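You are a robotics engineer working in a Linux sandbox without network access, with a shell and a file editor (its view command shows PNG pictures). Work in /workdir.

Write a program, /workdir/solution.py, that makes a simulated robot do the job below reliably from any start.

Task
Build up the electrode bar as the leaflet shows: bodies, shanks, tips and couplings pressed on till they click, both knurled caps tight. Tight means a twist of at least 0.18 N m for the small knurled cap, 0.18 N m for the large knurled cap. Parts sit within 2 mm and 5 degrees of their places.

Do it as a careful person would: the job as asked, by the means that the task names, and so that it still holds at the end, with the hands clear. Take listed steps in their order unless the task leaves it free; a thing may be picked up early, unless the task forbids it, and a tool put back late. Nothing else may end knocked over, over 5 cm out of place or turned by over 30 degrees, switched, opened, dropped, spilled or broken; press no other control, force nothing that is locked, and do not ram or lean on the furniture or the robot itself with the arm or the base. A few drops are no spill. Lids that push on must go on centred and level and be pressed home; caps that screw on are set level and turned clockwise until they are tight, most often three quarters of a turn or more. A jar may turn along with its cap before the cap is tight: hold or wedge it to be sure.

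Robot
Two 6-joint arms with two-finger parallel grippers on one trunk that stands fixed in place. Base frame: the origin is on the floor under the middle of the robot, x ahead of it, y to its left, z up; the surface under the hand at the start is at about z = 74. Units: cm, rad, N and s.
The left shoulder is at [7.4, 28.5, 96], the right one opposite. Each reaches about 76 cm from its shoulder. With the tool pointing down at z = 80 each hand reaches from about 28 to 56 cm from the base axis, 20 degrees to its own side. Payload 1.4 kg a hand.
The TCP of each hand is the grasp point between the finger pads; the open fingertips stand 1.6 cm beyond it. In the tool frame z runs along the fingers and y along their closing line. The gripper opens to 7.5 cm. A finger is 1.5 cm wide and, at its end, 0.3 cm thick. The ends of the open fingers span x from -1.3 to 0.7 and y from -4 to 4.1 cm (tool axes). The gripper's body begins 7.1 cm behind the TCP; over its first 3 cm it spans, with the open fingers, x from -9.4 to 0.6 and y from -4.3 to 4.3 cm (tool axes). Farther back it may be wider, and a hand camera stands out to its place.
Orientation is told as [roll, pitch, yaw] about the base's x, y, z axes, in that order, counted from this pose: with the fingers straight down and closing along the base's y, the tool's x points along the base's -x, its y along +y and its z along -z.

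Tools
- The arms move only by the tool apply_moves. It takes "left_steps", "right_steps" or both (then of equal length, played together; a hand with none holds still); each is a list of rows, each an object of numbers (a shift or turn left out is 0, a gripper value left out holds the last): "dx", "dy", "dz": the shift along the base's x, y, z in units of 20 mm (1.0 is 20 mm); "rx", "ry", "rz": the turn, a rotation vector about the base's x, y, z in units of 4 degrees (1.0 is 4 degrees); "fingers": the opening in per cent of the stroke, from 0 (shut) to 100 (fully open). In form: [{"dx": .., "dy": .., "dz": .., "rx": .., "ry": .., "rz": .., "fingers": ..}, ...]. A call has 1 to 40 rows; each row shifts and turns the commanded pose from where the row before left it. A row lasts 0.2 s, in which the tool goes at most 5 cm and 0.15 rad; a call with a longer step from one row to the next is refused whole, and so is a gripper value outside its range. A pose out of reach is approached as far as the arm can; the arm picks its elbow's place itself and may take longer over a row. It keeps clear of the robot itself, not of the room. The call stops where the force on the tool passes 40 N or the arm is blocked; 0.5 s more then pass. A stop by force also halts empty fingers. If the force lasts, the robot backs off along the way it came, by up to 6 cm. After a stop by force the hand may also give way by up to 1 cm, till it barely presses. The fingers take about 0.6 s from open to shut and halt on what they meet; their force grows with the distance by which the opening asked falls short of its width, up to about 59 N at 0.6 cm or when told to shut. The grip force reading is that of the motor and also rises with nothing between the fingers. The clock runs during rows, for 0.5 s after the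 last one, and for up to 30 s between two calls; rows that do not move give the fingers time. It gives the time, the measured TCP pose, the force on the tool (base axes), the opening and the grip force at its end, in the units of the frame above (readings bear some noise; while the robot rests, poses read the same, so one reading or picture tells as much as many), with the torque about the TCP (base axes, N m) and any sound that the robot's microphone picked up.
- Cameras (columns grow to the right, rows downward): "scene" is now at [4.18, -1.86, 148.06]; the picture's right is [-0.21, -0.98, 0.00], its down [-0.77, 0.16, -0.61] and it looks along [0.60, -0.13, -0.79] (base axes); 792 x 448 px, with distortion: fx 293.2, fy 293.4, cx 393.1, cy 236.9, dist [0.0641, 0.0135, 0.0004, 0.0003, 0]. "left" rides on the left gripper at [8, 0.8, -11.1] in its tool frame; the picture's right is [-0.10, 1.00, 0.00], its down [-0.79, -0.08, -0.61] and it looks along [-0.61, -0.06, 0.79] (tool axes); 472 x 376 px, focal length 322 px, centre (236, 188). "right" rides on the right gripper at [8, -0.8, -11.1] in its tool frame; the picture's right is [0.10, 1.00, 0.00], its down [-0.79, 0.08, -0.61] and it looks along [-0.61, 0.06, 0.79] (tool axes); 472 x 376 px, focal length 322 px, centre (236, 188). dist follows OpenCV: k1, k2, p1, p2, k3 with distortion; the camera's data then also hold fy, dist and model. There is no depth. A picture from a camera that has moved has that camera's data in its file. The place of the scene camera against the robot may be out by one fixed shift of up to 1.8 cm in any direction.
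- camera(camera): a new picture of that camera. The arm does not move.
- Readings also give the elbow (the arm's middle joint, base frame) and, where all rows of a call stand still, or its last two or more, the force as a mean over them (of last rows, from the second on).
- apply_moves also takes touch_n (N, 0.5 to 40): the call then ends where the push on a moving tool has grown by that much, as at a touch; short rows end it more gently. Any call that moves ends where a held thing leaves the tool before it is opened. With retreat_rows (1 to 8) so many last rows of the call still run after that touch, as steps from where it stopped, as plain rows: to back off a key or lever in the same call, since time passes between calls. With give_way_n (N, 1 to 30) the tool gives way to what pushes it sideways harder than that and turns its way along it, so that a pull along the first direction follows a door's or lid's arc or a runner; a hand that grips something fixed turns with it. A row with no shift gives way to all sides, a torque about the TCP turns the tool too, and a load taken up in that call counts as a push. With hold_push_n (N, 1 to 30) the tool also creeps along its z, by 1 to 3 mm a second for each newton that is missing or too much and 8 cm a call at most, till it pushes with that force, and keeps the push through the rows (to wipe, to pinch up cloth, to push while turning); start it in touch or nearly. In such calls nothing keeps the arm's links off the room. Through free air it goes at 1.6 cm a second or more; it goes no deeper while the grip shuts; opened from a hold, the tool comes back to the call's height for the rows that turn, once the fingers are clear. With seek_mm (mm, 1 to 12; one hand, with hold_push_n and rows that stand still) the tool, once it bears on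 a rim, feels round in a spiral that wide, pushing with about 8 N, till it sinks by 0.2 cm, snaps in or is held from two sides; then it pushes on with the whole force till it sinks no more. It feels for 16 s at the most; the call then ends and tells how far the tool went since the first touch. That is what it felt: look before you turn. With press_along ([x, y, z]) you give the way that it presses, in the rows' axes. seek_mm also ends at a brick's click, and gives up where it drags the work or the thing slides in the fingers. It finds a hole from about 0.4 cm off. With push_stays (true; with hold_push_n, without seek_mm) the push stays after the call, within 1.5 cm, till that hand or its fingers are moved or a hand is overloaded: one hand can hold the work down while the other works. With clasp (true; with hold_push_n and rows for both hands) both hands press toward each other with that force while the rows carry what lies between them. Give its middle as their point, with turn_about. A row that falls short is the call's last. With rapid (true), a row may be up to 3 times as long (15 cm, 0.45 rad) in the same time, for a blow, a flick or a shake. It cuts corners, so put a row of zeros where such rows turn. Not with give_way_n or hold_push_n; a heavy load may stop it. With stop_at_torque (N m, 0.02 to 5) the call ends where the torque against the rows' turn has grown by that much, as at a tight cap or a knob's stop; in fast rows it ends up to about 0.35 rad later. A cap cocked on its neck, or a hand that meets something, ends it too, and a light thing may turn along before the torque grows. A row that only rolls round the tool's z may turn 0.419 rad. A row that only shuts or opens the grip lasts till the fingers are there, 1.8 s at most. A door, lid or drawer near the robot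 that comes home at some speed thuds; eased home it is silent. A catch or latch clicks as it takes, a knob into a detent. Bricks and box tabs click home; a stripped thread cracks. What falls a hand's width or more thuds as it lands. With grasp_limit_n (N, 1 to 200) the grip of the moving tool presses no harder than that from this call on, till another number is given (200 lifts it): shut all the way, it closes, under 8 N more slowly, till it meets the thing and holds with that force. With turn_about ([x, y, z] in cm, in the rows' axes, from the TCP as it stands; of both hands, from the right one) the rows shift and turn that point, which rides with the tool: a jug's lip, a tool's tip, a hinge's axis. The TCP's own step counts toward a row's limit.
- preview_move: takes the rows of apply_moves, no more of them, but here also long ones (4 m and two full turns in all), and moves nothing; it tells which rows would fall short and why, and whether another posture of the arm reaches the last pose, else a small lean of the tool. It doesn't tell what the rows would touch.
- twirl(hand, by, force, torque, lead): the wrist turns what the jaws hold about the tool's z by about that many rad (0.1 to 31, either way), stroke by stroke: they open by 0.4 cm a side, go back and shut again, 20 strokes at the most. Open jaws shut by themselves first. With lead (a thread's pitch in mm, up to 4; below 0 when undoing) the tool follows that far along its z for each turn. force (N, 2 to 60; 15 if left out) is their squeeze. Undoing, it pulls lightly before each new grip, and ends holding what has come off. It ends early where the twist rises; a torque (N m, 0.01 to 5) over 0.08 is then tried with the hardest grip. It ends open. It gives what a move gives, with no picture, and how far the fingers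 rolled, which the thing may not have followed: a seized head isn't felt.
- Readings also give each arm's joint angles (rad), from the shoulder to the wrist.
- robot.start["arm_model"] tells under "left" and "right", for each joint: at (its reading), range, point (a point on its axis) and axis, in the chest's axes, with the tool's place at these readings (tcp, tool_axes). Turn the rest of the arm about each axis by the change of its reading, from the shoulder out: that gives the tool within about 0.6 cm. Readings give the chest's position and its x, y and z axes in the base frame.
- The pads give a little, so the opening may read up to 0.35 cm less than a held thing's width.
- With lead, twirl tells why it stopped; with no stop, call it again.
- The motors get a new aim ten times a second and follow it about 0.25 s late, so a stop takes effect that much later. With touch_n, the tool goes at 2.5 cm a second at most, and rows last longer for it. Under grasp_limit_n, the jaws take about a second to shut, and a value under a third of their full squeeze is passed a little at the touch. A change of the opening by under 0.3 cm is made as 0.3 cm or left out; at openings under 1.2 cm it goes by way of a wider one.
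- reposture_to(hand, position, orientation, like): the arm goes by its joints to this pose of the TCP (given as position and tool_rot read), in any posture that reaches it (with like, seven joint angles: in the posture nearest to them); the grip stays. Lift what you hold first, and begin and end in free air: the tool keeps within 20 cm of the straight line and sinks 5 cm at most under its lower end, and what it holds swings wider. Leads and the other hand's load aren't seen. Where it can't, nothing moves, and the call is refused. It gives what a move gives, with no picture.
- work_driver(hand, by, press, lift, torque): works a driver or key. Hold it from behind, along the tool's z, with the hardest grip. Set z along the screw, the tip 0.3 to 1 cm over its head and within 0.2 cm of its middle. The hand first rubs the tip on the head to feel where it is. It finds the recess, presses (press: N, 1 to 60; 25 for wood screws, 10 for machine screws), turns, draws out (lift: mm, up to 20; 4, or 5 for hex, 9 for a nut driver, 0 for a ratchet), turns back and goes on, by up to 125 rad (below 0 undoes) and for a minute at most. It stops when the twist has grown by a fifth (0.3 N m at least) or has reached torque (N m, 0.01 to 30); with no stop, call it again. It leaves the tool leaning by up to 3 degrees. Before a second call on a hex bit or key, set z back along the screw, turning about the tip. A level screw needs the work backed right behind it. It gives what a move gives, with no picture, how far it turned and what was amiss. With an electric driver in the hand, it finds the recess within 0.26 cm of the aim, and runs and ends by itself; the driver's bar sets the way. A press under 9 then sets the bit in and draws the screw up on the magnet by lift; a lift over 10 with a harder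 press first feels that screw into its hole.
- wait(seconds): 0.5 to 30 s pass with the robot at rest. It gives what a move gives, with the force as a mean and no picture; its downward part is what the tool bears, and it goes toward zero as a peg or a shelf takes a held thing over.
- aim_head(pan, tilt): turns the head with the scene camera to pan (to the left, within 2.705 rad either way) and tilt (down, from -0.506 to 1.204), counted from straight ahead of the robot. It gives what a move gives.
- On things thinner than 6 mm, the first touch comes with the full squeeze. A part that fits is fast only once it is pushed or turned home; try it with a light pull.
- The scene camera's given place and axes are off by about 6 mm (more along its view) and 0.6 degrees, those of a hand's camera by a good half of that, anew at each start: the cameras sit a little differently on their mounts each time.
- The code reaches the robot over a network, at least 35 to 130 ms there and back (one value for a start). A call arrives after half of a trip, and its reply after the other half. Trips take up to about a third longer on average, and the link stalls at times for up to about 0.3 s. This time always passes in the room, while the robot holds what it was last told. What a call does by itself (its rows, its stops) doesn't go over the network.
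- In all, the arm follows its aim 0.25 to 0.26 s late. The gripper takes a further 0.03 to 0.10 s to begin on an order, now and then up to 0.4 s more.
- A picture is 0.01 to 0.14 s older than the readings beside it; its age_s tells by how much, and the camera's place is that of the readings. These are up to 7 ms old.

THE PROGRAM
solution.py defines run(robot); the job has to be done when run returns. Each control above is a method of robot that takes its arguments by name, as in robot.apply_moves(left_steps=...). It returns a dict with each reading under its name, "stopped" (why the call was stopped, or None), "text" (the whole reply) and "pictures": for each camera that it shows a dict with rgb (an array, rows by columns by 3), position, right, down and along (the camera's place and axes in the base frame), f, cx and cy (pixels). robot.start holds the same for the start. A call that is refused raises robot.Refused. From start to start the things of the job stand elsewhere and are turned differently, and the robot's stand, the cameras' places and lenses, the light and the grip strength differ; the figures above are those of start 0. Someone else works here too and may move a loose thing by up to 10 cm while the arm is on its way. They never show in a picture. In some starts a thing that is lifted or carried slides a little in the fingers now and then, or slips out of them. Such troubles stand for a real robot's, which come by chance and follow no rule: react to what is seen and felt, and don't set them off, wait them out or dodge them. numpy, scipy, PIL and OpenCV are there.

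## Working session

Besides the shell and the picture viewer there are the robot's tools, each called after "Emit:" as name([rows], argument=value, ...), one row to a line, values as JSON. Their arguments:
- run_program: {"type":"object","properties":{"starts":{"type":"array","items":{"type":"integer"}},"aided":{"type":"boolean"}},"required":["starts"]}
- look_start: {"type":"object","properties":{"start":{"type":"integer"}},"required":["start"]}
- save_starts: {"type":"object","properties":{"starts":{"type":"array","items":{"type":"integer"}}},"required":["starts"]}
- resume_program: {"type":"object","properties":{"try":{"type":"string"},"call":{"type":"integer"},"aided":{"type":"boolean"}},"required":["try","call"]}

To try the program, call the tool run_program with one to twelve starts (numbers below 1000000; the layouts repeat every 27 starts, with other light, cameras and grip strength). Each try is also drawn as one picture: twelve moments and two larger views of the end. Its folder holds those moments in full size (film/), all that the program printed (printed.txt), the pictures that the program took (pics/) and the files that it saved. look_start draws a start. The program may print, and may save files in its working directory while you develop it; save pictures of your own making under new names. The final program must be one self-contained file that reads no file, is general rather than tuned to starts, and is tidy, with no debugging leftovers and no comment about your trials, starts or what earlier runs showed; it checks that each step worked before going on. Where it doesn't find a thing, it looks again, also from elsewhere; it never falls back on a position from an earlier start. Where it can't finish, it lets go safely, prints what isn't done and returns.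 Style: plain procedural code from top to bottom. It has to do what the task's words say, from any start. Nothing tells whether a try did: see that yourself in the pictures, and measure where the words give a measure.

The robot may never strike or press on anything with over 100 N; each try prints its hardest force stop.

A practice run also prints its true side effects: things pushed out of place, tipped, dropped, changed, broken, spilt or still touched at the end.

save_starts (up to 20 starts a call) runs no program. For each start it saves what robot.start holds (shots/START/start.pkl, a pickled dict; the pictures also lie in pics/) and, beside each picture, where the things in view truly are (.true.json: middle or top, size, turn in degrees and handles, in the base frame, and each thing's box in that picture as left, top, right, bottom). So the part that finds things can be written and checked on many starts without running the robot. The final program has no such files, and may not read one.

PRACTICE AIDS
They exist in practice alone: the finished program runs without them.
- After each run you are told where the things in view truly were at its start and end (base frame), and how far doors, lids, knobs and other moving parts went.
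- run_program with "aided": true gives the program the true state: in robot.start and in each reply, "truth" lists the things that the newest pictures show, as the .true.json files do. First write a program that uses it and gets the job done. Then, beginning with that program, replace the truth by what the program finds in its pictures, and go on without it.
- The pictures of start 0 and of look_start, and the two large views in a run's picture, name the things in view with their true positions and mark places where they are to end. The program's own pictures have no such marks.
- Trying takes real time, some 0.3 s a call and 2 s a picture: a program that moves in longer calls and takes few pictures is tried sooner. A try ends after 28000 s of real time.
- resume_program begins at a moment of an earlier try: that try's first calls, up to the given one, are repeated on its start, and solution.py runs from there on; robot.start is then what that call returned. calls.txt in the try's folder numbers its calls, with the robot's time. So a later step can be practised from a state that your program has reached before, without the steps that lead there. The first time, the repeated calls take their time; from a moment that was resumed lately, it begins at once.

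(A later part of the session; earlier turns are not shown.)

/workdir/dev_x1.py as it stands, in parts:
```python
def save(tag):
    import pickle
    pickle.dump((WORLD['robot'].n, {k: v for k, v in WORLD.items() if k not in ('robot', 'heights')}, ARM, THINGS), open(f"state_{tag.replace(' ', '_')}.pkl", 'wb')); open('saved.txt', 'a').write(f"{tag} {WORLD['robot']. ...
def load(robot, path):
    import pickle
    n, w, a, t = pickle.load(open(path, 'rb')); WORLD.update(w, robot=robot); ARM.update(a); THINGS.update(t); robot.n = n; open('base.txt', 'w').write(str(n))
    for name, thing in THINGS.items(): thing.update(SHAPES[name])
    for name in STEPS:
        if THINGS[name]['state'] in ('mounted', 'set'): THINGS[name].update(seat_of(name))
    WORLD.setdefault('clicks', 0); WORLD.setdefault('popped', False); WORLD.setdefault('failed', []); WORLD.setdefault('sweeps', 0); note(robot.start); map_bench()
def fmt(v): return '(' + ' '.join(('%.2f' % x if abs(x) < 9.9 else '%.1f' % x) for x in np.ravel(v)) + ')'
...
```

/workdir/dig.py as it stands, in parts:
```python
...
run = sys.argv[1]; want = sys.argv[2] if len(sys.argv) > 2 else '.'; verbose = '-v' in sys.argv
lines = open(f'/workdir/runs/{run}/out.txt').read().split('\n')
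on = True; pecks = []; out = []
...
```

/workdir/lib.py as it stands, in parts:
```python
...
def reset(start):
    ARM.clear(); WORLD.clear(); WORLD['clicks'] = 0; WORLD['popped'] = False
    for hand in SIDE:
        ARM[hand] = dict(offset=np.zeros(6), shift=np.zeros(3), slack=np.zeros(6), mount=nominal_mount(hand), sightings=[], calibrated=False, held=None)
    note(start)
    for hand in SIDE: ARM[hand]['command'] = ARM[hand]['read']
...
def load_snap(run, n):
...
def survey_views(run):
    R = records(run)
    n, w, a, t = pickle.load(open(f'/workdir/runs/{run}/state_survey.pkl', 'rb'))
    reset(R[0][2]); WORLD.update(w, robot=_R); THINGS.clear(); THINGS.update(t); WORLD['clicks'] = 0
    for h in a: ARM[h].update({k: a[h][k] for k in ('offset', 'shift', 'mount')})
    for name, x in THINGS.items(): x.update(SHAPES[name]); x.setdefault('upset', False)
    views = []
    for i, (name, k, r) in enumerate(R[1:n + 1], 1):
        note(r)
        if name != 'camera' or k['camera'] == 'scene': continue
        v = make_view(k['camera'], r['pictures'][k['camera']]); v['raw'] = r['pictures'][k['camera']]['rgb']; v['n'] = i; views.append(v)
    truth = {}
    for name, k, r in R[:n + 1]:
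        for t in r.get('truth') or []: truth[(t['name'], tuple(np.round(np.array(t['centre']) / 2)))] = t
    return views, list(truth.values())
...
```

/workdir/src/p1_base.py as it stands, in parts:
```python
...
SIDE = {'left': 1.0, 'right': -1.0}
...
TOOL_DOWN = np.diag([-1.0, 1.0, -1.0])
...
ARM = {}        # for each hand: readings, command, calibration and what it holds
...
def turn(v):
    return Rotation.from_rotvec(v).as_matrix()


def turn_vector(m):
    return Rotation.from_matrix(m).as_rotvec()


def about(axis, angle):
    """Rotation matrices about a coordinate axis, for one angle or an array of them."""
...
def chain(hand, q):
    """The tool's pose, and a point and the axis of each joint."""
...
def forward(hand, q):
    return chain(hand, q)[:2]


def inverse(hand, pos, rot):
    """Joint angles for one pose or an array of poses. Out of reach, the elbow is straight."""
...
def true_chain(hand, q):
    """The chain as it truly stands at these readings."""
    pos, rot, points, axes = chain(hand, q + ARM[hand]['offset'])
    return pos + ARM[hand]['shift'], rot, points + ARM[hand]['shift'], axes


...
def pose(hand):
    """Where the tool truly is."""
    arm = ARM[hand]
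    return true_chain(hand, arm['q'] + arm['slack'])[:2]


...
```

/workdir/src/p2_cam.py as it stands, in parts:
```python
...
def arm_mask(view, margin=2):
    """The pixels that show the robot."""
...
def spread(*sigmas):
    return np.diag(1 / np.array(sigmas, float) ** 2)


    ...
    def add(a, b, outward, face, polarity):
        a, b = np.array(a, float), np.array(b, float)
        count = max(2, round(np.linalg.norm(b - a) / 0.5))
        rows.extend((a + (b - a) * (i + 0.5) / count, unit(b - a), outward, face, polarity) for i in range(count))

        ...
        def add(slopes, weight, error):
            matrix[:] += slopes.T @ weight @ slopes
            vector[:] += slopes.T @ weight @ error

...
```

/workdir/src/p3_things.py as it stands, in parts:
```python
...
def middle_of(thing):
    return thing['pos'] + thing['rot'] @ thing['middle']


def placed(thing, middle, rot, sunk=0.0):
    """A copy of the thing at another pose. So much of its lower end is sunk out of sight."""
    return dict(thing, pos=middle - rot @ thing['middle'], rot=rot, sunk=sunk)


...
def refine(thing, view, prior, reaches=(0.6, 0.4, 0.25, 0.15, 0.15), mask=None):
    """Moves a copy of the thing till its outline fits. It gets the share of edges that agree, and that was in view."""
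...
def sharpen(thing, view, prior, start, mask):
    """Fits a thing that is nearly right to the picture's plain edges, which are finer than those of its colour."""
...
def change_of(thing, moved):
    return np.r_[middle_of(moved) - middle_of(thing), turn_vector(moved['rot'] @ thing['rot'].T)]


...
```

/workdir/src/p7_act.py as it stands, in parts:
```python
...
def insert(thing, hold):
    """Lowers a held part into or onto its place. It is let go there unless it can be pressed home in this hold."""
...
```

View /workdir/tmp/m.png

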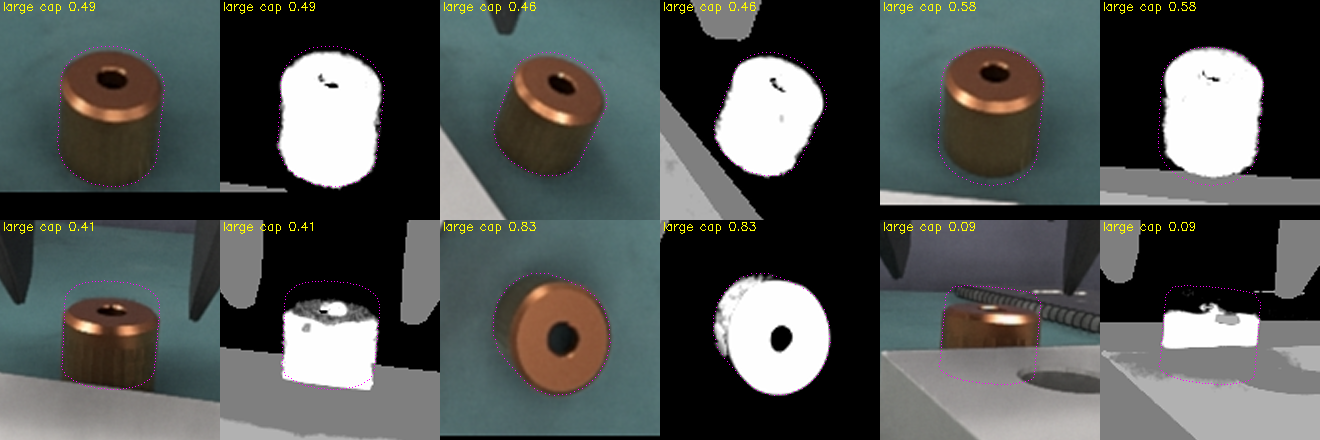

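```bash
cd /workdir; cat > tmp/zerr.py <<'E'
import sys,re,glob; sys.path.insert(0,'/workdir')
from lib import *
rows=[]
for d in sorted(glob.glob('/workdir/runs/033_start*')):
    run=os.path.basename(d); seen=set()
    for l in open(d+'/out.txt'):
        m=re.match(r'  held (\S+) .* T\[(\S+) (\S+) (\S+) .*#(\d+)',l)
        if not m or float(m.group(1))<0.7: continue
        view, w, a, t, thing, truth = pickle.load(open(f'{d}/snap/{int(m.group(5)):04d}.pkl', 'rb'))
        h=view['name']; ARM.update(a); p,r=pose(h); key=(h,tuple(np.round(p/3)))
        if key in seen: continue
        seen.add(key); _,_,pts,_=true_chain(h,a[h]['q'])
        rows.append((int(run[9:]),h=='left',np.linalg.norm(p[:2]-[6,30*SIDE[h]]),np.linalg.norm(pts[3,:2]-[6,30*SIDE[h]]),*[float(m.group(i)) for i in (2,3,4)]))
rows=np.array(rows); np.save('tmp/zerr.npy',rows)
for s in np.unique(rows[:,0]):
    for h in (1,0):
        r=rows[(rows[:,0]==s)&(rows[:,1]==h)]; r=r[np.argsort(r[:,2])]
        if len(r): print(int(s),'lr'[1-h],' '.join('%d:%+.1f'%(x[2],x[6]) for x in r[np.unique(np.linspace(0,len(r)-1,11).astype(int))]))
E
python3 tmp/zerr.py
```

```text
0 l 34:+0.1 35:-0.0 49:+0.1 50:+0.2 51:+0.5 52:+0.0 52:+0.0 54:+0.3 54:+0.5 56:+0.1
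0 r 26:+0.1 30:+0.2 32:-0.1 36:+0.2 42:-0.1 42:+0.3 44:+0.1 47:-0.0 50:+0.4 53:+0.1 60:+0.2
2 r 24:+0.1 35:-0.0 35:+0.1 44:+0.1 44:+0.1 47:+0.1 47:+0.3 49:+0.1 55:+0.3 56:+0.4 66:+0.3
4 l 26:+0.1 30:+0.1 36:+0.1 37:+0.2 38:+0.2 47:+0.1 50:+0.1 52:-0.0 57:+0.4 57:+0.5 59:+0.2
4 r 35:-0.0 36:+0.1 40:-0.0 45:-0.1 46:-0.0 48:+0.0 48:+0.0 48:-0.0 52:-0.0 52:-0.0 58:-0.0
6 l 30:-0.1 37:-0.1 38:+0.0 40:+0.1 43:-0.2 52:-0.0 52:+0.0 56:-0.1 56:-0.0 56:-0.1 60:+0.3
6 r 32:+0.1 38:+0.2 39:+0.2 41:+0.1 42:-0.1 44:+0.2 45:+0.0 47:+0.1 50:+0.3 52:+0.1 65:+0.2
7 l 37:+0.3 38:-0.1 43:-0.1 44:+0.1 45:-0.0 49:+0.1 52:+0.4 54:+0.2 56:-0.1 57:+0.2 62:+0.2
7 r 40:-0.2 46:+0.0 47:-0.1 52:+0.0 56:+0.0 59:-0.0 59:+0.1 59:-0.0 59:+0.0 59:+0.1 59:+0.2
9 l 39:+0.3 48:+0.1 48:+0.1 48:+0.1 51:+0.1 51:+0.1 53:+0.3 54:+0.2 57:+0.1 57:+0.1
9 r 34:+0.1 38:+0.2 46:+0.1 55:+0.1 55:+0.1 56:+0.1 56:+0.0 57:+0.2 59:+0.2 60:+0.1 69:+0.2
12 l 34:+0.2 36:-0.1 42:+0.1 43:+0.1 46:+0.1 49:+0.1 52:-0.0 59:+0.2 60:+0.2 60:+0.2 62:+0.3
12 r 25:+0.2 29:+0.1 33:+0.0 37:+0.1 43:-0.4 45:+0.3 46:+0.1 46:-0.0 50:+0.0 55:+0.1 62:+0.3
13 l 32:-0.0 38:+0.1 42:+0.0 42:-0.0 44:+0.1 45:-0.0 45:-0.1 47:+0.1 48:+0.1 50:+0.2 57:+0.1
13 r 32:+0.1 35:+0.1 41:+0.1 44:-0.1 46:-0.1 48:+0.2 49:+0.0 52:+0.2 53:+0.2 55:+0.5 60:+0.2
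14 l 37:+0.1 44:-0.1 48:+0.0 56:+0.1 56:+0.3 59:-0.1 59:-0.0
14 r 32:+0.0 36:+0.0 39:+0.2 44:+0.1 45:+0.1 47:+0.1 48:+0.2 49:+0.2 51:+0.1 56:+0.4 61:+0.4
15 l 49:+0.1 51:+0.3 53:+0.0 54:+0.1 54:-0.1 54:-0.1 58:+0.2
15 r 37:-0.4 39:-0.4 41:-0.4 43:-0.4 52:+0.1 52:+0.2 53:+0.0 53:+0.1 53:+0.1 53:+0.1 65:-0.2
16 l 46:+0.1 51:-0.2
16 r 30:+0.3 31:+0.1 34:+0.1 41:-0.0 41:+0.1 42:-0.1 42:+0.0 43:+0.1 45:+0.1 52:+0.1 60:+0.3
17 l 37:-0.1 38:+0.1 46:+0.1 50:+0.0
17 r 34:-0.1 49:+0.1 49:-0.1 49:-0.1 50:-0.1 50:-0.2 50:-0.3 52:-0.0 52:+0.0 53:+0.1 60:+0.1
```

```bash
cd /workdir; cat > tmp/t1.py <<'E'
import sys; sys.path.insert(0,'/workdir')
from lib import *
for n in (662,703,709,713,716,724,732,735,738,741):
    view,th=load_snap('033_start15',n)
    tr=placed(th,np.array([70.1,-28.5+.24,75.4]),np.eye(3))
    out=''
    for h in (0.05,0.3,1.0):
        f=refine(tr,view,spread(2,2,h,.005,.005,.3),(0.9,0.6,0.4,0.25,0.15,0.15)); out+=' | %.2f %s'%(f['fit'],fmt(change_of(tr,f)[:3]))
    print(n,fmt(view['pos']),out)
print(fmt(np.degrees(ARM['right']['offset'])),fmt(ARM['right']['shift']),len(ARM['right']['sightings']))
E
python3 tmp/t1.py
```

```text
662 (51.9 -28.4 91.1)  | 0.50 (-0.21 -0.32 -0.01) | 0.86 (0.29 -0.30 -0.57) | 0.91 (0.46 -0.32 -0.74)
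703 (55.2 -39.0 90.7)  | 0.46 (-0.13 -0.27 -0.00) | 0.95 (0.31 0.15 -0.62) | 0.98 (0.46 0.25 -0.78)
709 (51.4 -28.4 90.6)  | 0.40 (-0.19 -0.19 -0.00) | 0.77 (0.18 -0.15 -0.48) | 0.99 (0.50 -0.18 -0.71)
713 (53.6 -31.1 82.4)  | 0.40 (0.74 0.09 0.00) | 0.40 (0.73 0.09 0.00) | 0.90 (0.62 0.08 -0.76)
716 (58.1 -43.0 90.7)  | 0.47 (-0.06 -0.31 -0.00) | 0.85 (0.24 0.26 -0.64) | 0.89 (0.35 0.37 -0.76)
724 (55.4 -38.9 91.0)  | 0.47 (-0.08 -0.36 -0.00) | 0.86 (0.25 -0.03 -0.53) | 0.98 (0.42 0.06 -0.68)
732 (62.5 -27.1 98.9)  | 0.83 (0.39 0.13 -0.01) | 0.89 (0.48 0.11 -0.21) | 0.89 (0.52 0.11 -0.30)
735 (54.7 -20.4 78.5)  | 0.08 (0.54 -0.15 0.00) | 0.08 (0.54 -0.15 0.01) | 0.68 (-0.48 0.28 -0.66)
738 (61.1 -39.8 87.8)  | 0.59 (-0.07 -0.41 -0.01) | 0.95 (0.36 0.23 -0.54) | 0.98 (0.42 0.31 -0.61)
741 (56.9 -39.5 80.6)  | 0.42 (0.42 0.12 0.00) | 0.50 (0.28 0.02 -0.05) | 0.48 (0.31 0.04 -0.06)
(-0.53 0.52 -0.26 -2.23 -4.02 0.86) (-0.68 -1.08 0.07) 14
```

```bash
cd /workdir; cat > tmp/zerr2.py <<'E'
import sys,re,glob; sys.path.insert(0,'/workdir')
from lib import *
for d in sorted(glob.glob('/workdir/runs/033_start*')):
    run=os.path.basename(d); seen=set(); rows=[]
    for l in open(d+'/out.txt'):
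        m=re.match(r'  held (\S+) .* T\[(\S+) (\S+) (\S+) .*#(\d+)',l)
        if not m or float(m.group(1))<0.7: continue
        view, w, a, t, thing, truth = pickle.load(open(f'{d}/snap/{int(m.group(5)):04d}.pkl', 'rb'))
        h=view['name']; ARM.update(a); p,r=pose(h); key=(h,tuple(np.round(p/3)))
        if key in seen: continue
        seen.add(key); rows.append((h=='left',*p,np.degrees(np.arctan2(-r[1,0],-r[0,0])),*[float(m.group(i)) for i in (2,3,4)]))
    rows=np.array(rows); s=''
    for h in (1,0):
        r=rows[rows[:,0]==h]
        if len(r)<6: continue
        A=np.c_[np.ones(len(r)),(r[:,1]-50)/30,(r[:,2]-w['bar'][0][1])/30]; c=np.linalg.lstsq(A,r[:,7],rcond=None)[0]
        s+=' %s n%d %s rms %.2f'%('lr'[1-h],len(r),fmt(c),np.std(r[:,7]-A@c))
    st=pickle.load(open(d+'/log.pkl','rb'))[2]
    print(run[9:],s,[v for k,v in st.items() if k.startswith('chest') and 'ax' in k][0][2], [v for k,v in st.items() if k.startswith('chest') and 'pos' in k])
    if run.endswith('15'): print(np.round(rows[rows[:,0]==0][:,1:],1))
E
python3 tmp/zerr2.py
```

```text
0  l n10 (0.24 -0.04 -0.16) rms 0.16 r n25 (0.15 -0.15 0.20) rms 0.14 [0.0, 0.0, 1.0] [[-0.01, 0.0, 96.0]]
12  l n11 (0.18 0.10 -0.09) rms 0.09 r n20 (0.03 -0.32 0.29) rms 0.12 [0.0, 0.0, 1.0] [[-0.02, 0.01, 96.0]]
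13  l n12 (0.20 0.06 -0.22) rms 0.10 r n23 (0.18 -0.06 0.26) rms 0.14 [0.0, 0.0, 1.0] [[-0.01, -0.01, 95.99]]
14  l n7 (0.15 -0.08 -0.17) rms 0.06 r n28 (0.19 -0.11 0.22) rms 0.10 [0.0, 0.0, 1.0] [[-0.0, 0.02, 96.0]]
15  l n7 (0.01 -0.65 -0.02) rms 0.07 r n13 (0.21 -0.48 0.67) rms 0.07 [0.0, 0.0, 1.0] [[-0.01, -0.01, 96.0]]
[[ 48.8 -25.5  78.  -36.2   0.1   0.2  -0.4]
 [ 44.8 -23.5  78.4 -90.    0.1   0.2  -0.4]
 [ 47.9 -29.8  78.8 -61.3   0.1   0.   -0.4]
 [ 52.4  -4.2  83.3   0.2   0.2   0.1   0. ]
 [ 52.2  -4.4  82.2   0.3   0.1   0.3   0.1]
 [ 52.8  -4.3  82.4  -1.4  -0.    0.4   0.1]
 [ 42.3 -38.3  79.3  20.2  -0.   -0.3  -0.4]
 [ 52.5  -4.7  86.3  30.    0.   -0.    0.2]
 [ 53.   -4.5  85.   30.    0.1   0.3   0.1]
 [ 52.8  -4.6  84.7  29.5   0.    0.3   0.1]
 [ 66.7  -5.6  79.3  57.6   0.1   0.4  -0.2]
 [ 52.1  -3.9  87.1   2.7   0.    0.2   0.2]
 [ 52.5  -3.9  85.8   0.7   0.1   0.2   0.1]]
16  r n29 (0.13 0.05 0.05) rms 0.10 [0.0, 0.0, 1.0] [[0.01, 0.01, 96.0]]
17  r n13 (-0.05 -0.12 0.14) rms 0.10 [0.0, 0.0, 1.0] [[-0.0, -0.02, 95.99]]
2  r n25 (0.20 0.29 0.03) rms 0.12 [0.0, 0.0, 1.0] [[-0.0, -0.0, 96.01]]
4  l n13 (0.22 -0.26 -0.31) rms 0.10 r n15 (0.01 -0.10 -0.01) rms 0.08 [0.0, 0.0, 1.0] [[0.01, -0.02, 96.0]]
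6  l n12 (0.08 -0.22 -0.23) rms 0.10 r n23 (0.15 0.14 0.07) rms 0.11 [0.0, 0.0, 1.0] [[0.02, 0.02, 96.01]]
7  l n18 (0.18 -0.07 -0.21) rms 0.09 r n11 (0.03 0.48 0.12) rms 0.08 [0.0, 0.0, 1.0] [[0.0, -0.01, 96.0]]
9  l n10 (0.17 -0.36 -0.07) rms 0.05 r n11 (0.09 0.12 -0.04) rms 0.06 [0.0, 0.0, 1.0] [[-0.02, 0.01, 96.02]]
```

```bash
cd /workdir; cat > tmp/caldata.py <<'E'
import sys,re,glob; sys.path.insert(0,'/workdir')
from lib import *
from scipy.optimize import least_squares
D={}
for d in sorted(glob.glob('/workdir/runs/033_start*')):
    run=os.path.basename(d); seen=set(); rows={'left':[],'right':[]}
    for l in open(d+'/out.txt'):
        m=re.match(r'  held (\S+) .* T\[(\S+) (\S+) (\S+) .*#(\d+)',l)
        if not m or float(m.group(1))<0.7: continue
        view, w, a, t, thing, truth = pickle.load(open(f'{d}/snap/{int(m.group(5)):04d}.pkl', 'rb'))
        h=view['name']; ARM.update(a); p,r=pose(h); key=(h,tuple(np.round(p/3)),tuple(np.round(r[:,1]*2)))
        if key in seen: continue
        seen.add(key); tool=view['tools'][h]; mid=middle_of(thing); T=np.array([float(m.group(i)) for i in (2,3,4)])
        rows[h].append((view['hands'][h][0],(mid-tool[0])@tool[1],mid-T))
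    D[run]=rows
    for h in rows:
        if len(rows[h])<9: continue
        def res(x,flex):
            out=[]
            for q,g,c in rows[h]:
                qq=q+x[:6]
                if flex:
                    _,_,pts,_=chain(h,q); rr=np.hypot(pts[:,0]-6,pts[:,1]-30*SIDE[h])
                    qq=qq+np.array([0,x[9]*(rr[2]+rr[4]-40)/50,x[10]*(rr[4]-rr[2]-20)/25,0,0,0])
                p,r=forward(h,qq); out.append(p+x[6:9]+r@g-c)
            return np.r_[np.ravel(out),x[:6]/[.01,.01,.014,.05,.05,.05]*.05,x[6:9]/1.5*.05,x[9:]/.02*.05]
        s=''
        for flex in (0,1):
            f=least_squares(res,np.zeros(11),args=(flex,)); e=f.fun[:3*len(rows[h])].reshape(-1,3)
            s+=' rms %s'%fmt(e.std(0))+(fmt(np.degrees(f.x[9:])) if flex else fmt(np.degrees(f.x[:6]))+fmt(f.x[6:9]))
        print(run[9:],h[0],len(rows[h]),s)
        if run.endswith('15'): print('   cal',fmt(np.degrees(ARM[h]['offset'])),fmt(ARM[h]['shift']))
pickle.dump(D,open('tmp/caldata.pkl','wb'))
E
python3 tmp/caldata.py
```

```text
0 l 11  rms (0.04 0.08 0.12)(0.42 1.03 -1.07 -0.03 2.85 0.71)(-0.42 -0.48 0.33) rms (0.04 0.08 0.11)(0.74 -0.89)
0 r 30  rms (0.17 0.13 0.14)(0.27 0.36 -0.02 4.14 -0.47 2.31)(1.76 -0.60 -0.12) rms (0.13 0.12 0.13)(0.92 0.83)
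12 l 11  rms (0.30 0.17 0.15)(0.20 1.06 -1.13 -3.25 2.62 3.86)(-1.86 -0.32 0.75) rms (0.28 0.16 0.15)(-1.01 0.39)
12 r 23  rms (0.10 0.07 0.13)(-0.11 0.49 -0.16 0.92 -0.84 -0.47)(0.45 -0.27 0.11) rms (0.08 0.07 0.11)(0.14 1.02)
13 l 13  rms (0.05 0.05 0.09)(-0.62 1.02 -0.42 -0.21 -2.88 3.04)(0.03 0.71 0.43) rms (0.04 0.06 0.09)(0.27 0.57)
13 r 24  rms (0.09 0.09 0.12)(0.15 0.55 -0.31 3.01 0.91 -1.47)(1.15 0.26 0.01) rms (0.07 0.09 0.12)(0.48 0.18)
14 r 33  rms (0.11 0.10 0.12)(0.27 0.71 -0.01 0.98 0.49 0.36)(0.60 -0.17 0.26) rms (0.09 0.10 0.11)(0.65 0.20)
15 r 15  rms (0.08 0.11 0.08)(-0.78 1.06 0.36 -2.63 -5.23 1.71)(-0.42 -1.36 0.89) rms (0.08 0.10 0.05)(-0.61 0.65)
   cal (-0.53 0.52 -0.26 -2.23 -4.02 0.86) (-0.68 -1.08 0.07)
16 r 31  rms (0.09 0.08 0.10)(0.33 0.25 -0.23 0.60 0.72 2.36)(0.20 -0.16 -0.02) rms (0.08 0.08 0.10)(0.12 0.62)
17 r 18  rms (0.07 0.08 0.08)(0.26 0.61 0.31 1.54 0.58 -2.96)(1.03 0.06 0.41) rms (0.06 0.07 0.06)(0.27 0.95)
2 r 28  rms (0.15 0.13 0.10)(0.22 0.64 -0.05 1.11 0.06 0.06)(0.64 -0.25 0.13) rms (0.12 0.12 0.11)(0.29 0.73)
4 l 15  rms (0.11 0.10 0.16)(0.36 0.44 0.38 -1.63 0.48 -2.71)(-0.20 -0.09 0.36) rms (0.11 0.11 0.15)(0.71 -0.71)
4 r 15  rms (0.12 0.08 0.07)(0.61 0.28 0.32 -1.09 1.65 -0.63)(-0.18 0.08 0.37) rms (0.09 0.07 0.08)(0.52 0.85)
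6 l 13  rms (0.07 0.06 0.14)(-0.10 1.07 -0.06 -0.29 -0.77 -2.63)(0.16 0.13 0.50) rms (0.06 0.06 0.14)(0.62 0.25)
6 r 27  rms (0.18 0.14 0.10)(0.22 0.24 -0.08 0.78 0.72 0.90)(0.30 -0.04 0.02) rms (0.15 0.13 0.12)(-0.04 1.56)
7 l 19  rms (0.07 0.11 0.07)(-0.81 0.30 -0.41 -3.42 -2.41 -2.45)(-1.65 -0.06 0.08) rms (0.06 0.11 0.07)(0.36 -0.22)
7 r 11  rms (0.12 0.08 0.09)(0.86 0.99 0.69 1.16 1.02 -7.62)(1.08 0.19 0.87) rms (0.12 0.07 0.05)(-0.28 1.53)
9 l 10  rms (0.08 0.07 0.08)(0.05 0.35 -0.08 -2.20 0.06 -0.53)(-0.92 0.07 0.23) rms (0.06 0.07 0.07)(0.40 0.37)
9 r 13  rms (0.11 0.10 0.04)(-0.68 0.54 0.31 1.98 -2.01 3.15)(1.03 -0.50 0.33) rms (0.08 0.09 0.05)(-0.12 1.05)
```

```bash
cd /workdir; cat > tmp/t1.py <<'E'
import sys,glob,re; sys.path.insert(0,'/workdir')
from lib import *
from collections import defaultdict
S=defaultdict(set)
for d in sorted(glob.glob('/workdir/runs/033_start*')):
    n,w,a,t=pickle.load(open(d+'/state_survey.pkl','rb'))
    f=open(d+'/log.pkl','rb')
    for i in range(n):
        r=pickle.load(f)[2]
        for x in r.get('truth') or []:
            if x.get('tilt')==0: S[x['name']].add((x['size'][2],))
print({k:sorted(v) for k,v in S.items()})
for run in ('033_start15',):
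  for l in open(f'/workdir/runs/{run}/out.txt'):
    m=re.match(r'  examine \((.*?)\) fit (\S+) .*T\[(.*?) t.*#(\d+)',l)
    if not m: continue
    view,th=load_snap(run,int(m.group(4)))
    T=np.array([float(x) for x in m.group(3).split()])
    if abs(T).max()>1: continue
    tr=dict(th,pos=th['pos']-T); f=refine(tr,view,spread(2,2,1,.005,.005,.3),(0.9,0.6,0.4,0.25,0.15,0.15)); f=sharpen(f,view,spread(2,2,1,.005,.005,.3),tr,arm_mask(view))
    h=view['name']; print(m.group(4),h[0],th['name'],fmt(middle_of(tr)[:2]),'%.2f'%f['fit'],fmt(change_of(tr,f)[:3]),fmt(np.degrees(ARM[h]['q'])))
    if int(m.group(4))>710: break
E
python3 tmp/t1.py
```

```text
{'long water tube': [(7.8,)], 'short water tube': [(5.8,)], 'small insulating bush': [(2.8,)], 'small ceramic pin': [(4.2,)], 'large insulating bush': [(2.8,)], 'large ceramic pin': [(4.2,)], 'domed welding tip': [(2.3,)], 'small knurled cap': [(2.8,)], 'large knurled cap': [(2.8,)], 'black shank holder': [(2.8,)], 'white stem holder': [(2.6,)]}
71 r small body (42.3 -18.4) 0.90 (0.07 -0.18 -0.16) (15.5 54.5 59.3 72.3 79.4 -19.2)
133 r large body (49.3 -25.8) 0.90 (0.31 -0.12 -0.10) (16.8 39.6 85.8 41.2 104.6 -20.0)
154 r large body (44.2 -24.2) 0.84 (0.18 -0.14 -0.19) (10.0 36.5 88.6 47.2 99.1 24.5)
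168 r large body (43.9 -23.8) 0.86 (0.07 -0.14 -0.21) (9.89 36.0 88.6 48.1 99.8 25.1)
189 r large body (47.4 -30.3) 0.85 (0.15 -0.10 -0.47) (2.08 50.5 68.7 64.2 95.1 18.0)
254 r small bush (44.2 -2.20) 0.97 (0.04 0.16 0.09) (30.4 43.7 76.7 41.9 75.4 -10.9)
329 r large bush (43.0 -37.1) 0.97 (-0.02 -0.16 -0.43) (-12.0 43.9 80.6 68.3 80.0 -75.7)
389 r small pin (60.4 -13.8) 0.96 (-0.08 0.51 0.27) (20.4 59.3 49.5 55.4 116.5 82.7)
422 r large pin (67.1 -5.10) 0.92 (-0.12 0.54 0.07) (32.1 65.3 49.8 20.7 115.4 -1.27)
488 r small cap (40.6 -8.60) 0.96 (0.01 0.10 0.03) (25.1 32.1 97.6 34.4 85.7 25.9)
662 r large cap (70.1 -28.5) 0.99 (0.27 -0.06 -0.55) (4.66 55.6 52.6 38.2 95.8 1.98)
703 r large cap (70.1 -28.5) 0.99 (0.28 0.34 -0.58) (1.56 58.2 52.2 44.6 85.7 -49.7)
709 r large cap (70.1 -28.5) 1.00 (0.27 0.06 -0.52) (4.59 54.1 56.5 35.6 96.0 2.39)
716 r large cap (70.1 -28.5) 0.98 (0.25 0.47 -0.65) (-2.17 62.5 43.5 53.4 77.4 -67.5)
```

```bash
cd /workdir; cat > tmp/calfit.py <<'E'
import sys,re,glob; sys.path.insert(0,'/workdir')
from lib import *
from scipy.optimize import least_squares
D=pickle.load(open('tmp/caldata.pkl','rb'))
def model(h,q,x,use):
    qq=q+x[:6]
    if 'flex' in use:
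        _,_,pts,_=chain(h,q); rr=np.hypot(pts[:,0]-6,pts[:,1]-30*SIDE[h])
        qq=qq+np.radians([0,.35*(rr[2]+rr[4]-40)/50,.65*(rr[4]-rr[2]-20)/25,0,0,0])
    p,r=forward(h,qq)
    if 'plane' in use: p=p+about(2,-SIDE[h]*q[0])@x[9:12]
    if 'tool' in use: p=p+r@x[14:17]
    if 'tilt' in use:
        t=turn(np.r_[x[12:14],0]); c=np.array([45,0,80.]); p=c+t@(p-c); r=t@r
    if 'base' in use: p=p+x[6:9]
    return p,r
uses=['base','plane','base plane','base tilt','base flex','base tilt flex','base tool flex']
tot={u:[] for u in uses}
for run,rows in D.items():
    n,w,a,t=pickle.load(open(f'runs/{run}/state_end.pkl','rb'))
    bar=(np.r_[np.round(w['bar'][0][:2]),74],np.eye(3))
    for h in rows:
        if len(rows[h])<9: continue
        sg=a[h]['sightings']; sg=sg[:4]+sg[4::max(1,len(sg)//12)] if not run.endswith('17') else []
        mp,mr=a[h]['mount']
        def res(x,use):
            out=[]
            for q,g,c in rows[h]:
                p,r=model(h,q,x,use); out.append((p+r@g-c)/.08)
            for q,cp,cr,cov in sg:
                p,r=model(h,q,x,use); e=np.r_[p+r@(mp+x[17:20])-bar[0]-cp,turn_vector(r@turn(x[20:23])@mr@cr.T)]
                out.append(np.linalg.cholesky(np.linalg.inv(cov+np.diag([.06**2]*3+[.0025**2]*3))).T@e)
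            return np.r_[np.concatenate(out),x/np.r_[.01,.01,.014,.05,.05,.05,[1.5]*6,.02,.02,[.5]*3,[.15]*3,[.005]*3]]
        s=''
        for u in uses:
            f=least_squares(res,np.zeros(23),args=(u,),loss='soft_l1',max_nfev=12); tot[u].append(2*f.cost); s+=' %4.0f'%(2*f.cost)
            if u=='base tilt flex': s+=fmt(np.degrees(f.x[12:14]))
        print(run[9:].ljust(2),h[0],3*len(rows[h])+6*len(sg),s,flush=True)
print({u:round(sum(v)) for u,v in tot.items()})
E
time python3 tmp/calfit.py
```

```text
0  l 87    58   80   57   71   83   83(0.04 -0.25)   83
0  r 198   557  665  545  710  805  758(-0.03 0.56)  799
12 l 117   375  403  353  371  449  325(-0.54 -1.48)  449
12 r 177   162  180  160  144  135  122(-0.24 -0.27)  131
13 l 135   128  164  124   70  135   74(0.29 -0.68)  131
13 r 156   140  336  143  351  122  379(-0.52 0.10)  123
14 r 201   195  259  189  247  185  225(-0.23 -0.13)  182
15 r 129   294  351  283  104  186   94(-0.75 -1.28)  176
16 r 183   140  145  140  134  155  147(-0.00 -0.20)  153
17 r 54   104  121   99  110   29  103(-0.43 0.55)   21
2  r 174   209  237  207  205  228  227(-0.02 -0.02)  228
4  l 183   217  220  198  150  178  152(0.49 -0.83)  163
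4  r 177   119  128  119  115  126  115(-0.12 -0.02)  116
6  l 99   102  105  101   69   95   70(0.27 -0.57)   92
6  r 189   180  186  179  144  206  186(-0.02 -0.03)  177
7  l 177   327  521  299  483  140  399(-0.14 -1.50)  132
7  r 117   232  244  227  213  221  206(-0.58 0.68)  217
9  l 138   166  187  155  180  203  152(-0.09 -0.81)  202
9  r 123   184  204  179  169  146  181(0.13 0.41)  145
{'base': 3888, 'plane': 4737, 'base plane': 3755, 'base tilt': 4040, 'base flex': 3829, 'base tilt flex': 3999, 'base tool flex': 3718}
real	1m23.349s
user	1m23.469s
sys	0m0.059s
```

```bash
cd /workdir; python3 - <<'E'
s=open('tmp/calfit.py').read()
s=s.replace("f=least_squares(res,np.zeros(23),args=(u,),loss='soft_l1',max_nfev=12)","x0=least_squares(res,np.zeros(25),args=(u,),method='lm',max_nfev=80).x; f=least_squares(res,x0,args=(u,),loss='soft_l1',max_nfev=6,x_scale='jac')")
s=s.replace("[.005]*3]]","[.005]*3,1,1]]").replace("    p,r=forward(h,qq)\n","""    if 'free' in use:
        _,_,pts,_=chain(h,q); rr=np.hypot(pts[:,0]-6,pts[:,1]-30*SIDE[h])
        qq=qq+np.radians([0,x[23]*(rr[2]+rr[4]-40)/50,x[24]*(rr[4]-rr[2]-20)/25,0,0,0])
    p,r=forward(h,qq)
""").replace("uses=['base','plane','base plane','base tilt','base flex','base tilt flex','base tool flex']","uses=['base','base tilt','base free','base tilt free']").replace("if u=='base tilt flex': s+=fmt(np.degrees(f.x[12:14]))","if 'tilt' in u: s+=fmt(np.degrees(f.x[12:14]))\n            if 'free' in u: s+=fmt(f.x[23:])")
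open('tmp/calfit.py','w').write(s)
E
time python3 tmp/calfit.py
```

```text
0  l 87    57   56(0.06 -0.06)   54(0.42 0.19)   54(-0.02 -0.10)(0.42 0.16)
0  r 198   227  192(-0.06 -0.81)  195(0.35 0.84)  174(0.03 -0.77)(0.06 0.82)
12 l 117   143  116(-0.50 -1.09)  128(0.53 0.56)  106(-0.47 -0.93)(0.34 0.59)
12 r 177   150  125(-0.33 -0.35)  133(0.15 0.82)  115(-0.27 -0.35)(-0.05 0.73)
13 l 135   117   70(0.28 -1.06)   98(0.38 1.27)   63(0.31 -0.81)(0.34 0.44)
13 r 156   130   87(0.08 -0.88)  116(0.36 0.49)   80(0.06 -0.76)(0.25 0.41)
14 r 201   189  143(-0.17 -0.76)  171(0.29 0.69)  136(-0.18 -0.63)(0.17 0.40)
15 r 129   193   75(-0.68 -1.50)  181(-0.06 1.18)   74(-0.71 -1.43)(0.16 0.09)
16 r 183   116  105(-0.02 -0.51)  107(0.26 0.39)  100(-0.02 -0.44)(0.04 0.46)
17 r 54    36   34(0.09 -0.76)   30(0.32 0.75)   28(0.10 -0.76)(0.43 0.71)
2  r 174   164  151(0.00 -0.61)  147(0.32 0.41)  141(-0.03 -0.41)(0.23 0.41)
4  l 183   195  124(0.18 -1.11)  177(0.61 0.51)  119(0.22 -0.98)(0.29 0.38)
4  r 177   119  115(0.08 -0.38)  111(0.08 0.79)  107(0.09 -0.38)(-0.05 0.81)
6  l 99    98   68(0.22 -0.69)   94(0.44 0.17)   67(0.24 -0.64)(0.09 0.29)
6  r 189   147  141(-0.08 -0.16)  142(0.23 0.28)  138(-0.08 -0.13)(0.09 0.37)
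7  l 177   149   94(0.13 -0.94)  139(0.45 0.46)   87(0.14 -0.85)(0.52 0.01)
7  r 117   119   87(-0.07 -0.93)   99(0.54 1.01)   83(0.05 -0.84)(0.11 0.77)
9  l 138    71   63(0.15 -0.26)   65(0.15 0.64)   60(0.15 -0.19)(0.15 0.44)
9  r 123    79   78(0.10 -0.05)   74(-0.00 0.57)   72(0.12 0.03)(-0.10 0.68)
{'base': 2499, 'base tilt': 1926, 'base free': 2260, 'base tilt free': 1803}
real	0m51.735s
user	0m51.886s
sys	0m0.028s
```

```bash
cd /workdir; python3 - <<'E'
s=open('tmp/calfit.py').read()
s=s.replace("uses=['base','base tilt','base free','base tilt free']","uses=['base tilt']; P=[]").replace("[.01,.01,.014,.05","[.012,.025,.02,.05").replace("            if 'free' in u: s+=fmt(f.x[23:])","""            home=np.array([35,25*SIDE[h],90.]); qh=inverse(h,home,TOOL_DOWN); e=model(h,qh,f.x,u)[0]-home
            st=pickle.load(open(f'runs/{run}/log.pkl','rb'))[2]; ps=np.array(st[h+'_position']); rs=Rotation.from_euler('xyz',st[h+'_tool_rot']).as_matrix()@TOOL_DOWN
            e2=model(h,inverse(h,ps,rs),f.x,u)[0]-ps
            P.append(np.r_[np.degrees(f.x[:6]),np.degrees(f.x[12:14])*[SIDE[h],1],e*[1,SIDE[h],1],e2*[1,SIDE[h],1]]); s+=fmt(np.degrees(f.x[:6]))+fmt(e)+fmt(e2)""")
s+="\nP=np.array(P); print(fmt(P.mean(0))); print(fmt(P.std(0))); print(np.round(np.corrcoef(P.T)[[1,2,6,7]],1))\n"
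open('tmp/calfit2.py','w').write(s)
E
time python3 tmp/calfit2.py
```

```text
0  l 87    55(-0.02 -0.15)(0.42 0.60 -0.66 -0.32 2.43 0.24)(0.12 0.03 0.06)(0.21 -0.37 -0.08)
0  r 198   191(-0.03 -0.86)(0.21 0.86 0.12 3.78 -0.15 3.00)(-0.05 -0.35 0.00)(-0.01 -0.54 -0.03)
12 l 117   113(-0.54 -1.16)(0.41 1.57 -0.42 -4.51 3.11 5.60)(0.20 -0.21 0.02)(-0.57 1.26 -0.05)
12 r 177   125(-0.30 -0.40)(-0.06 0.47 -0.09 1.05 -0.52 -0.15)(-0.01 -0.11 0.04)(-0.01 -0.21 -0.04)
13 l 135    68(0.24 -1.14)(-0.72 1.41 -0.33 -0.60 -3.04 3.09)(0.03 -0.11 -0.02)(-0.03 -0.22 -0.01)
13 r 156    85(0.14 -0.94)(0.20 1.06 -0.18 2.50 1.14 -1.15)(-0.01 -0.23 -0.01)(0.22 -0.57 -0.14)
14 r 201   141(-0.16 -0.80)(0.24 1.13 -0.07 0.92 0.61 0.79)(0.05 -0.17 -0.06)(0.15 -0.26 -0.24)
15 r 129    72(-0.63 -1.62)(-1.10 1.65 -0.06 -2.53 -5.01 1.90)(-0.06 0.16 0.00)(-0.51 0.56 -0.16)
16 r 183   104(-0.02 -0.53)(0.32 0.60 -0.27 0.46 0.72 2.38)(0.03 -0.03 -0.06)(0.01 -0.06 -0.04)
17 r 54    32(0.16 -0.98)(0.24 1.44 0.20 1.30 0.52 -2.86)(0.17 -0.31 0.08)(0.27 -0.39 0.05)
2  r 174   150(0.01 -0.66)(0.10 1.08 -0.17 1.11 0.04 0.10)(0.05 -0.17 -0.09)(0.12 -0.27 -0.16)
4  l 183   123(0.13 -1.18)(0.08 1.17 0.29 -2.35 0.49 -2.64)(0.07 -0.03 -0.10)(0.04 -0.35 -0.21)
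4  r 177   114(0.10 -0.42)(0.50 0.70 0.39 -1.39 1.16 -0.70)(0.06 -0.08 0.04)(0.13 0.10 -0.01)
6  l 99    67(0.16 -0.76)(-0.18 1.09 -0.08 -0.26 -1.46 -3.11)(0.07 0.11 -0.02)(-0.12 0.02 -0.16)
6  r 189   141(-0.08 -0.16)(0.20 0.05 0.15 0.53 0.81 1.09)(-0.02 -0.10 -0.09)(0.06 -0.17 -0.15)
7  l 177    91(0.10 -1.01)(-0.68 1.22 -0.48 -3.93 -2.01 -2.26)(-0.05 -0.35 -0.12)(-0.09 -0.47 -0.12)
7  r 117    85(0.02 -1.03)(0.53 1.47 0.24 1.12 0.60 -7.54)(0.04 -0.32 0.07)(0.20 -0.05 0.07)
9  l 138    62(0.12 -0.33)(0.07 0.52 -0.04 -2.19 0.24 0.22)(-0.04 -0.07 -0.06)(-0.05 -0.23 -0.08)
9  r 123    77(0.13 -0.11)(-0.75 0.49 0.16 2.08 -2.31 2.41)(-0.01 -0.18 0.09)(0.28 0.37 -0.05)
{'base tilt': 1895}
(0.00 0.98 -0.07 -0.17 -0.14 0.02 0.05 -0.75 0.03 0.07 -0.01 0.02 0.06 -0.08)
(0.46 0.43 0.27 2.13 1.87 2.86 0.23 0.40 0.07 0.18 0.06 0.22 0.43 0.08)
[[-0.2  1.  -0.1 -0.3 -0.2 -0.2  0.  -0.9  0.3 -0.2  0.1 -0.4  0.1  0. ]
 [ 0.2 -0.1  1.   0.3 -0.1 -0.4  0.   0.  -0.1  0.5  0.2  0.3 -0.   0.2]
 [-0.6  0.   0.  -0.  -0.7 -0.1  1.  -0.2 -0.6 -0.2 -0.3 -0.2 -0.6 -0.4]
 [ 0.3 -0.9  0.   0.3  0.4  0.1 -0.2  1.  -0.1  0.3  0.1  0.5 -0.1  0.1]]
real	0m11.497s
user	0m11.572s
sys	0m0.063s
```

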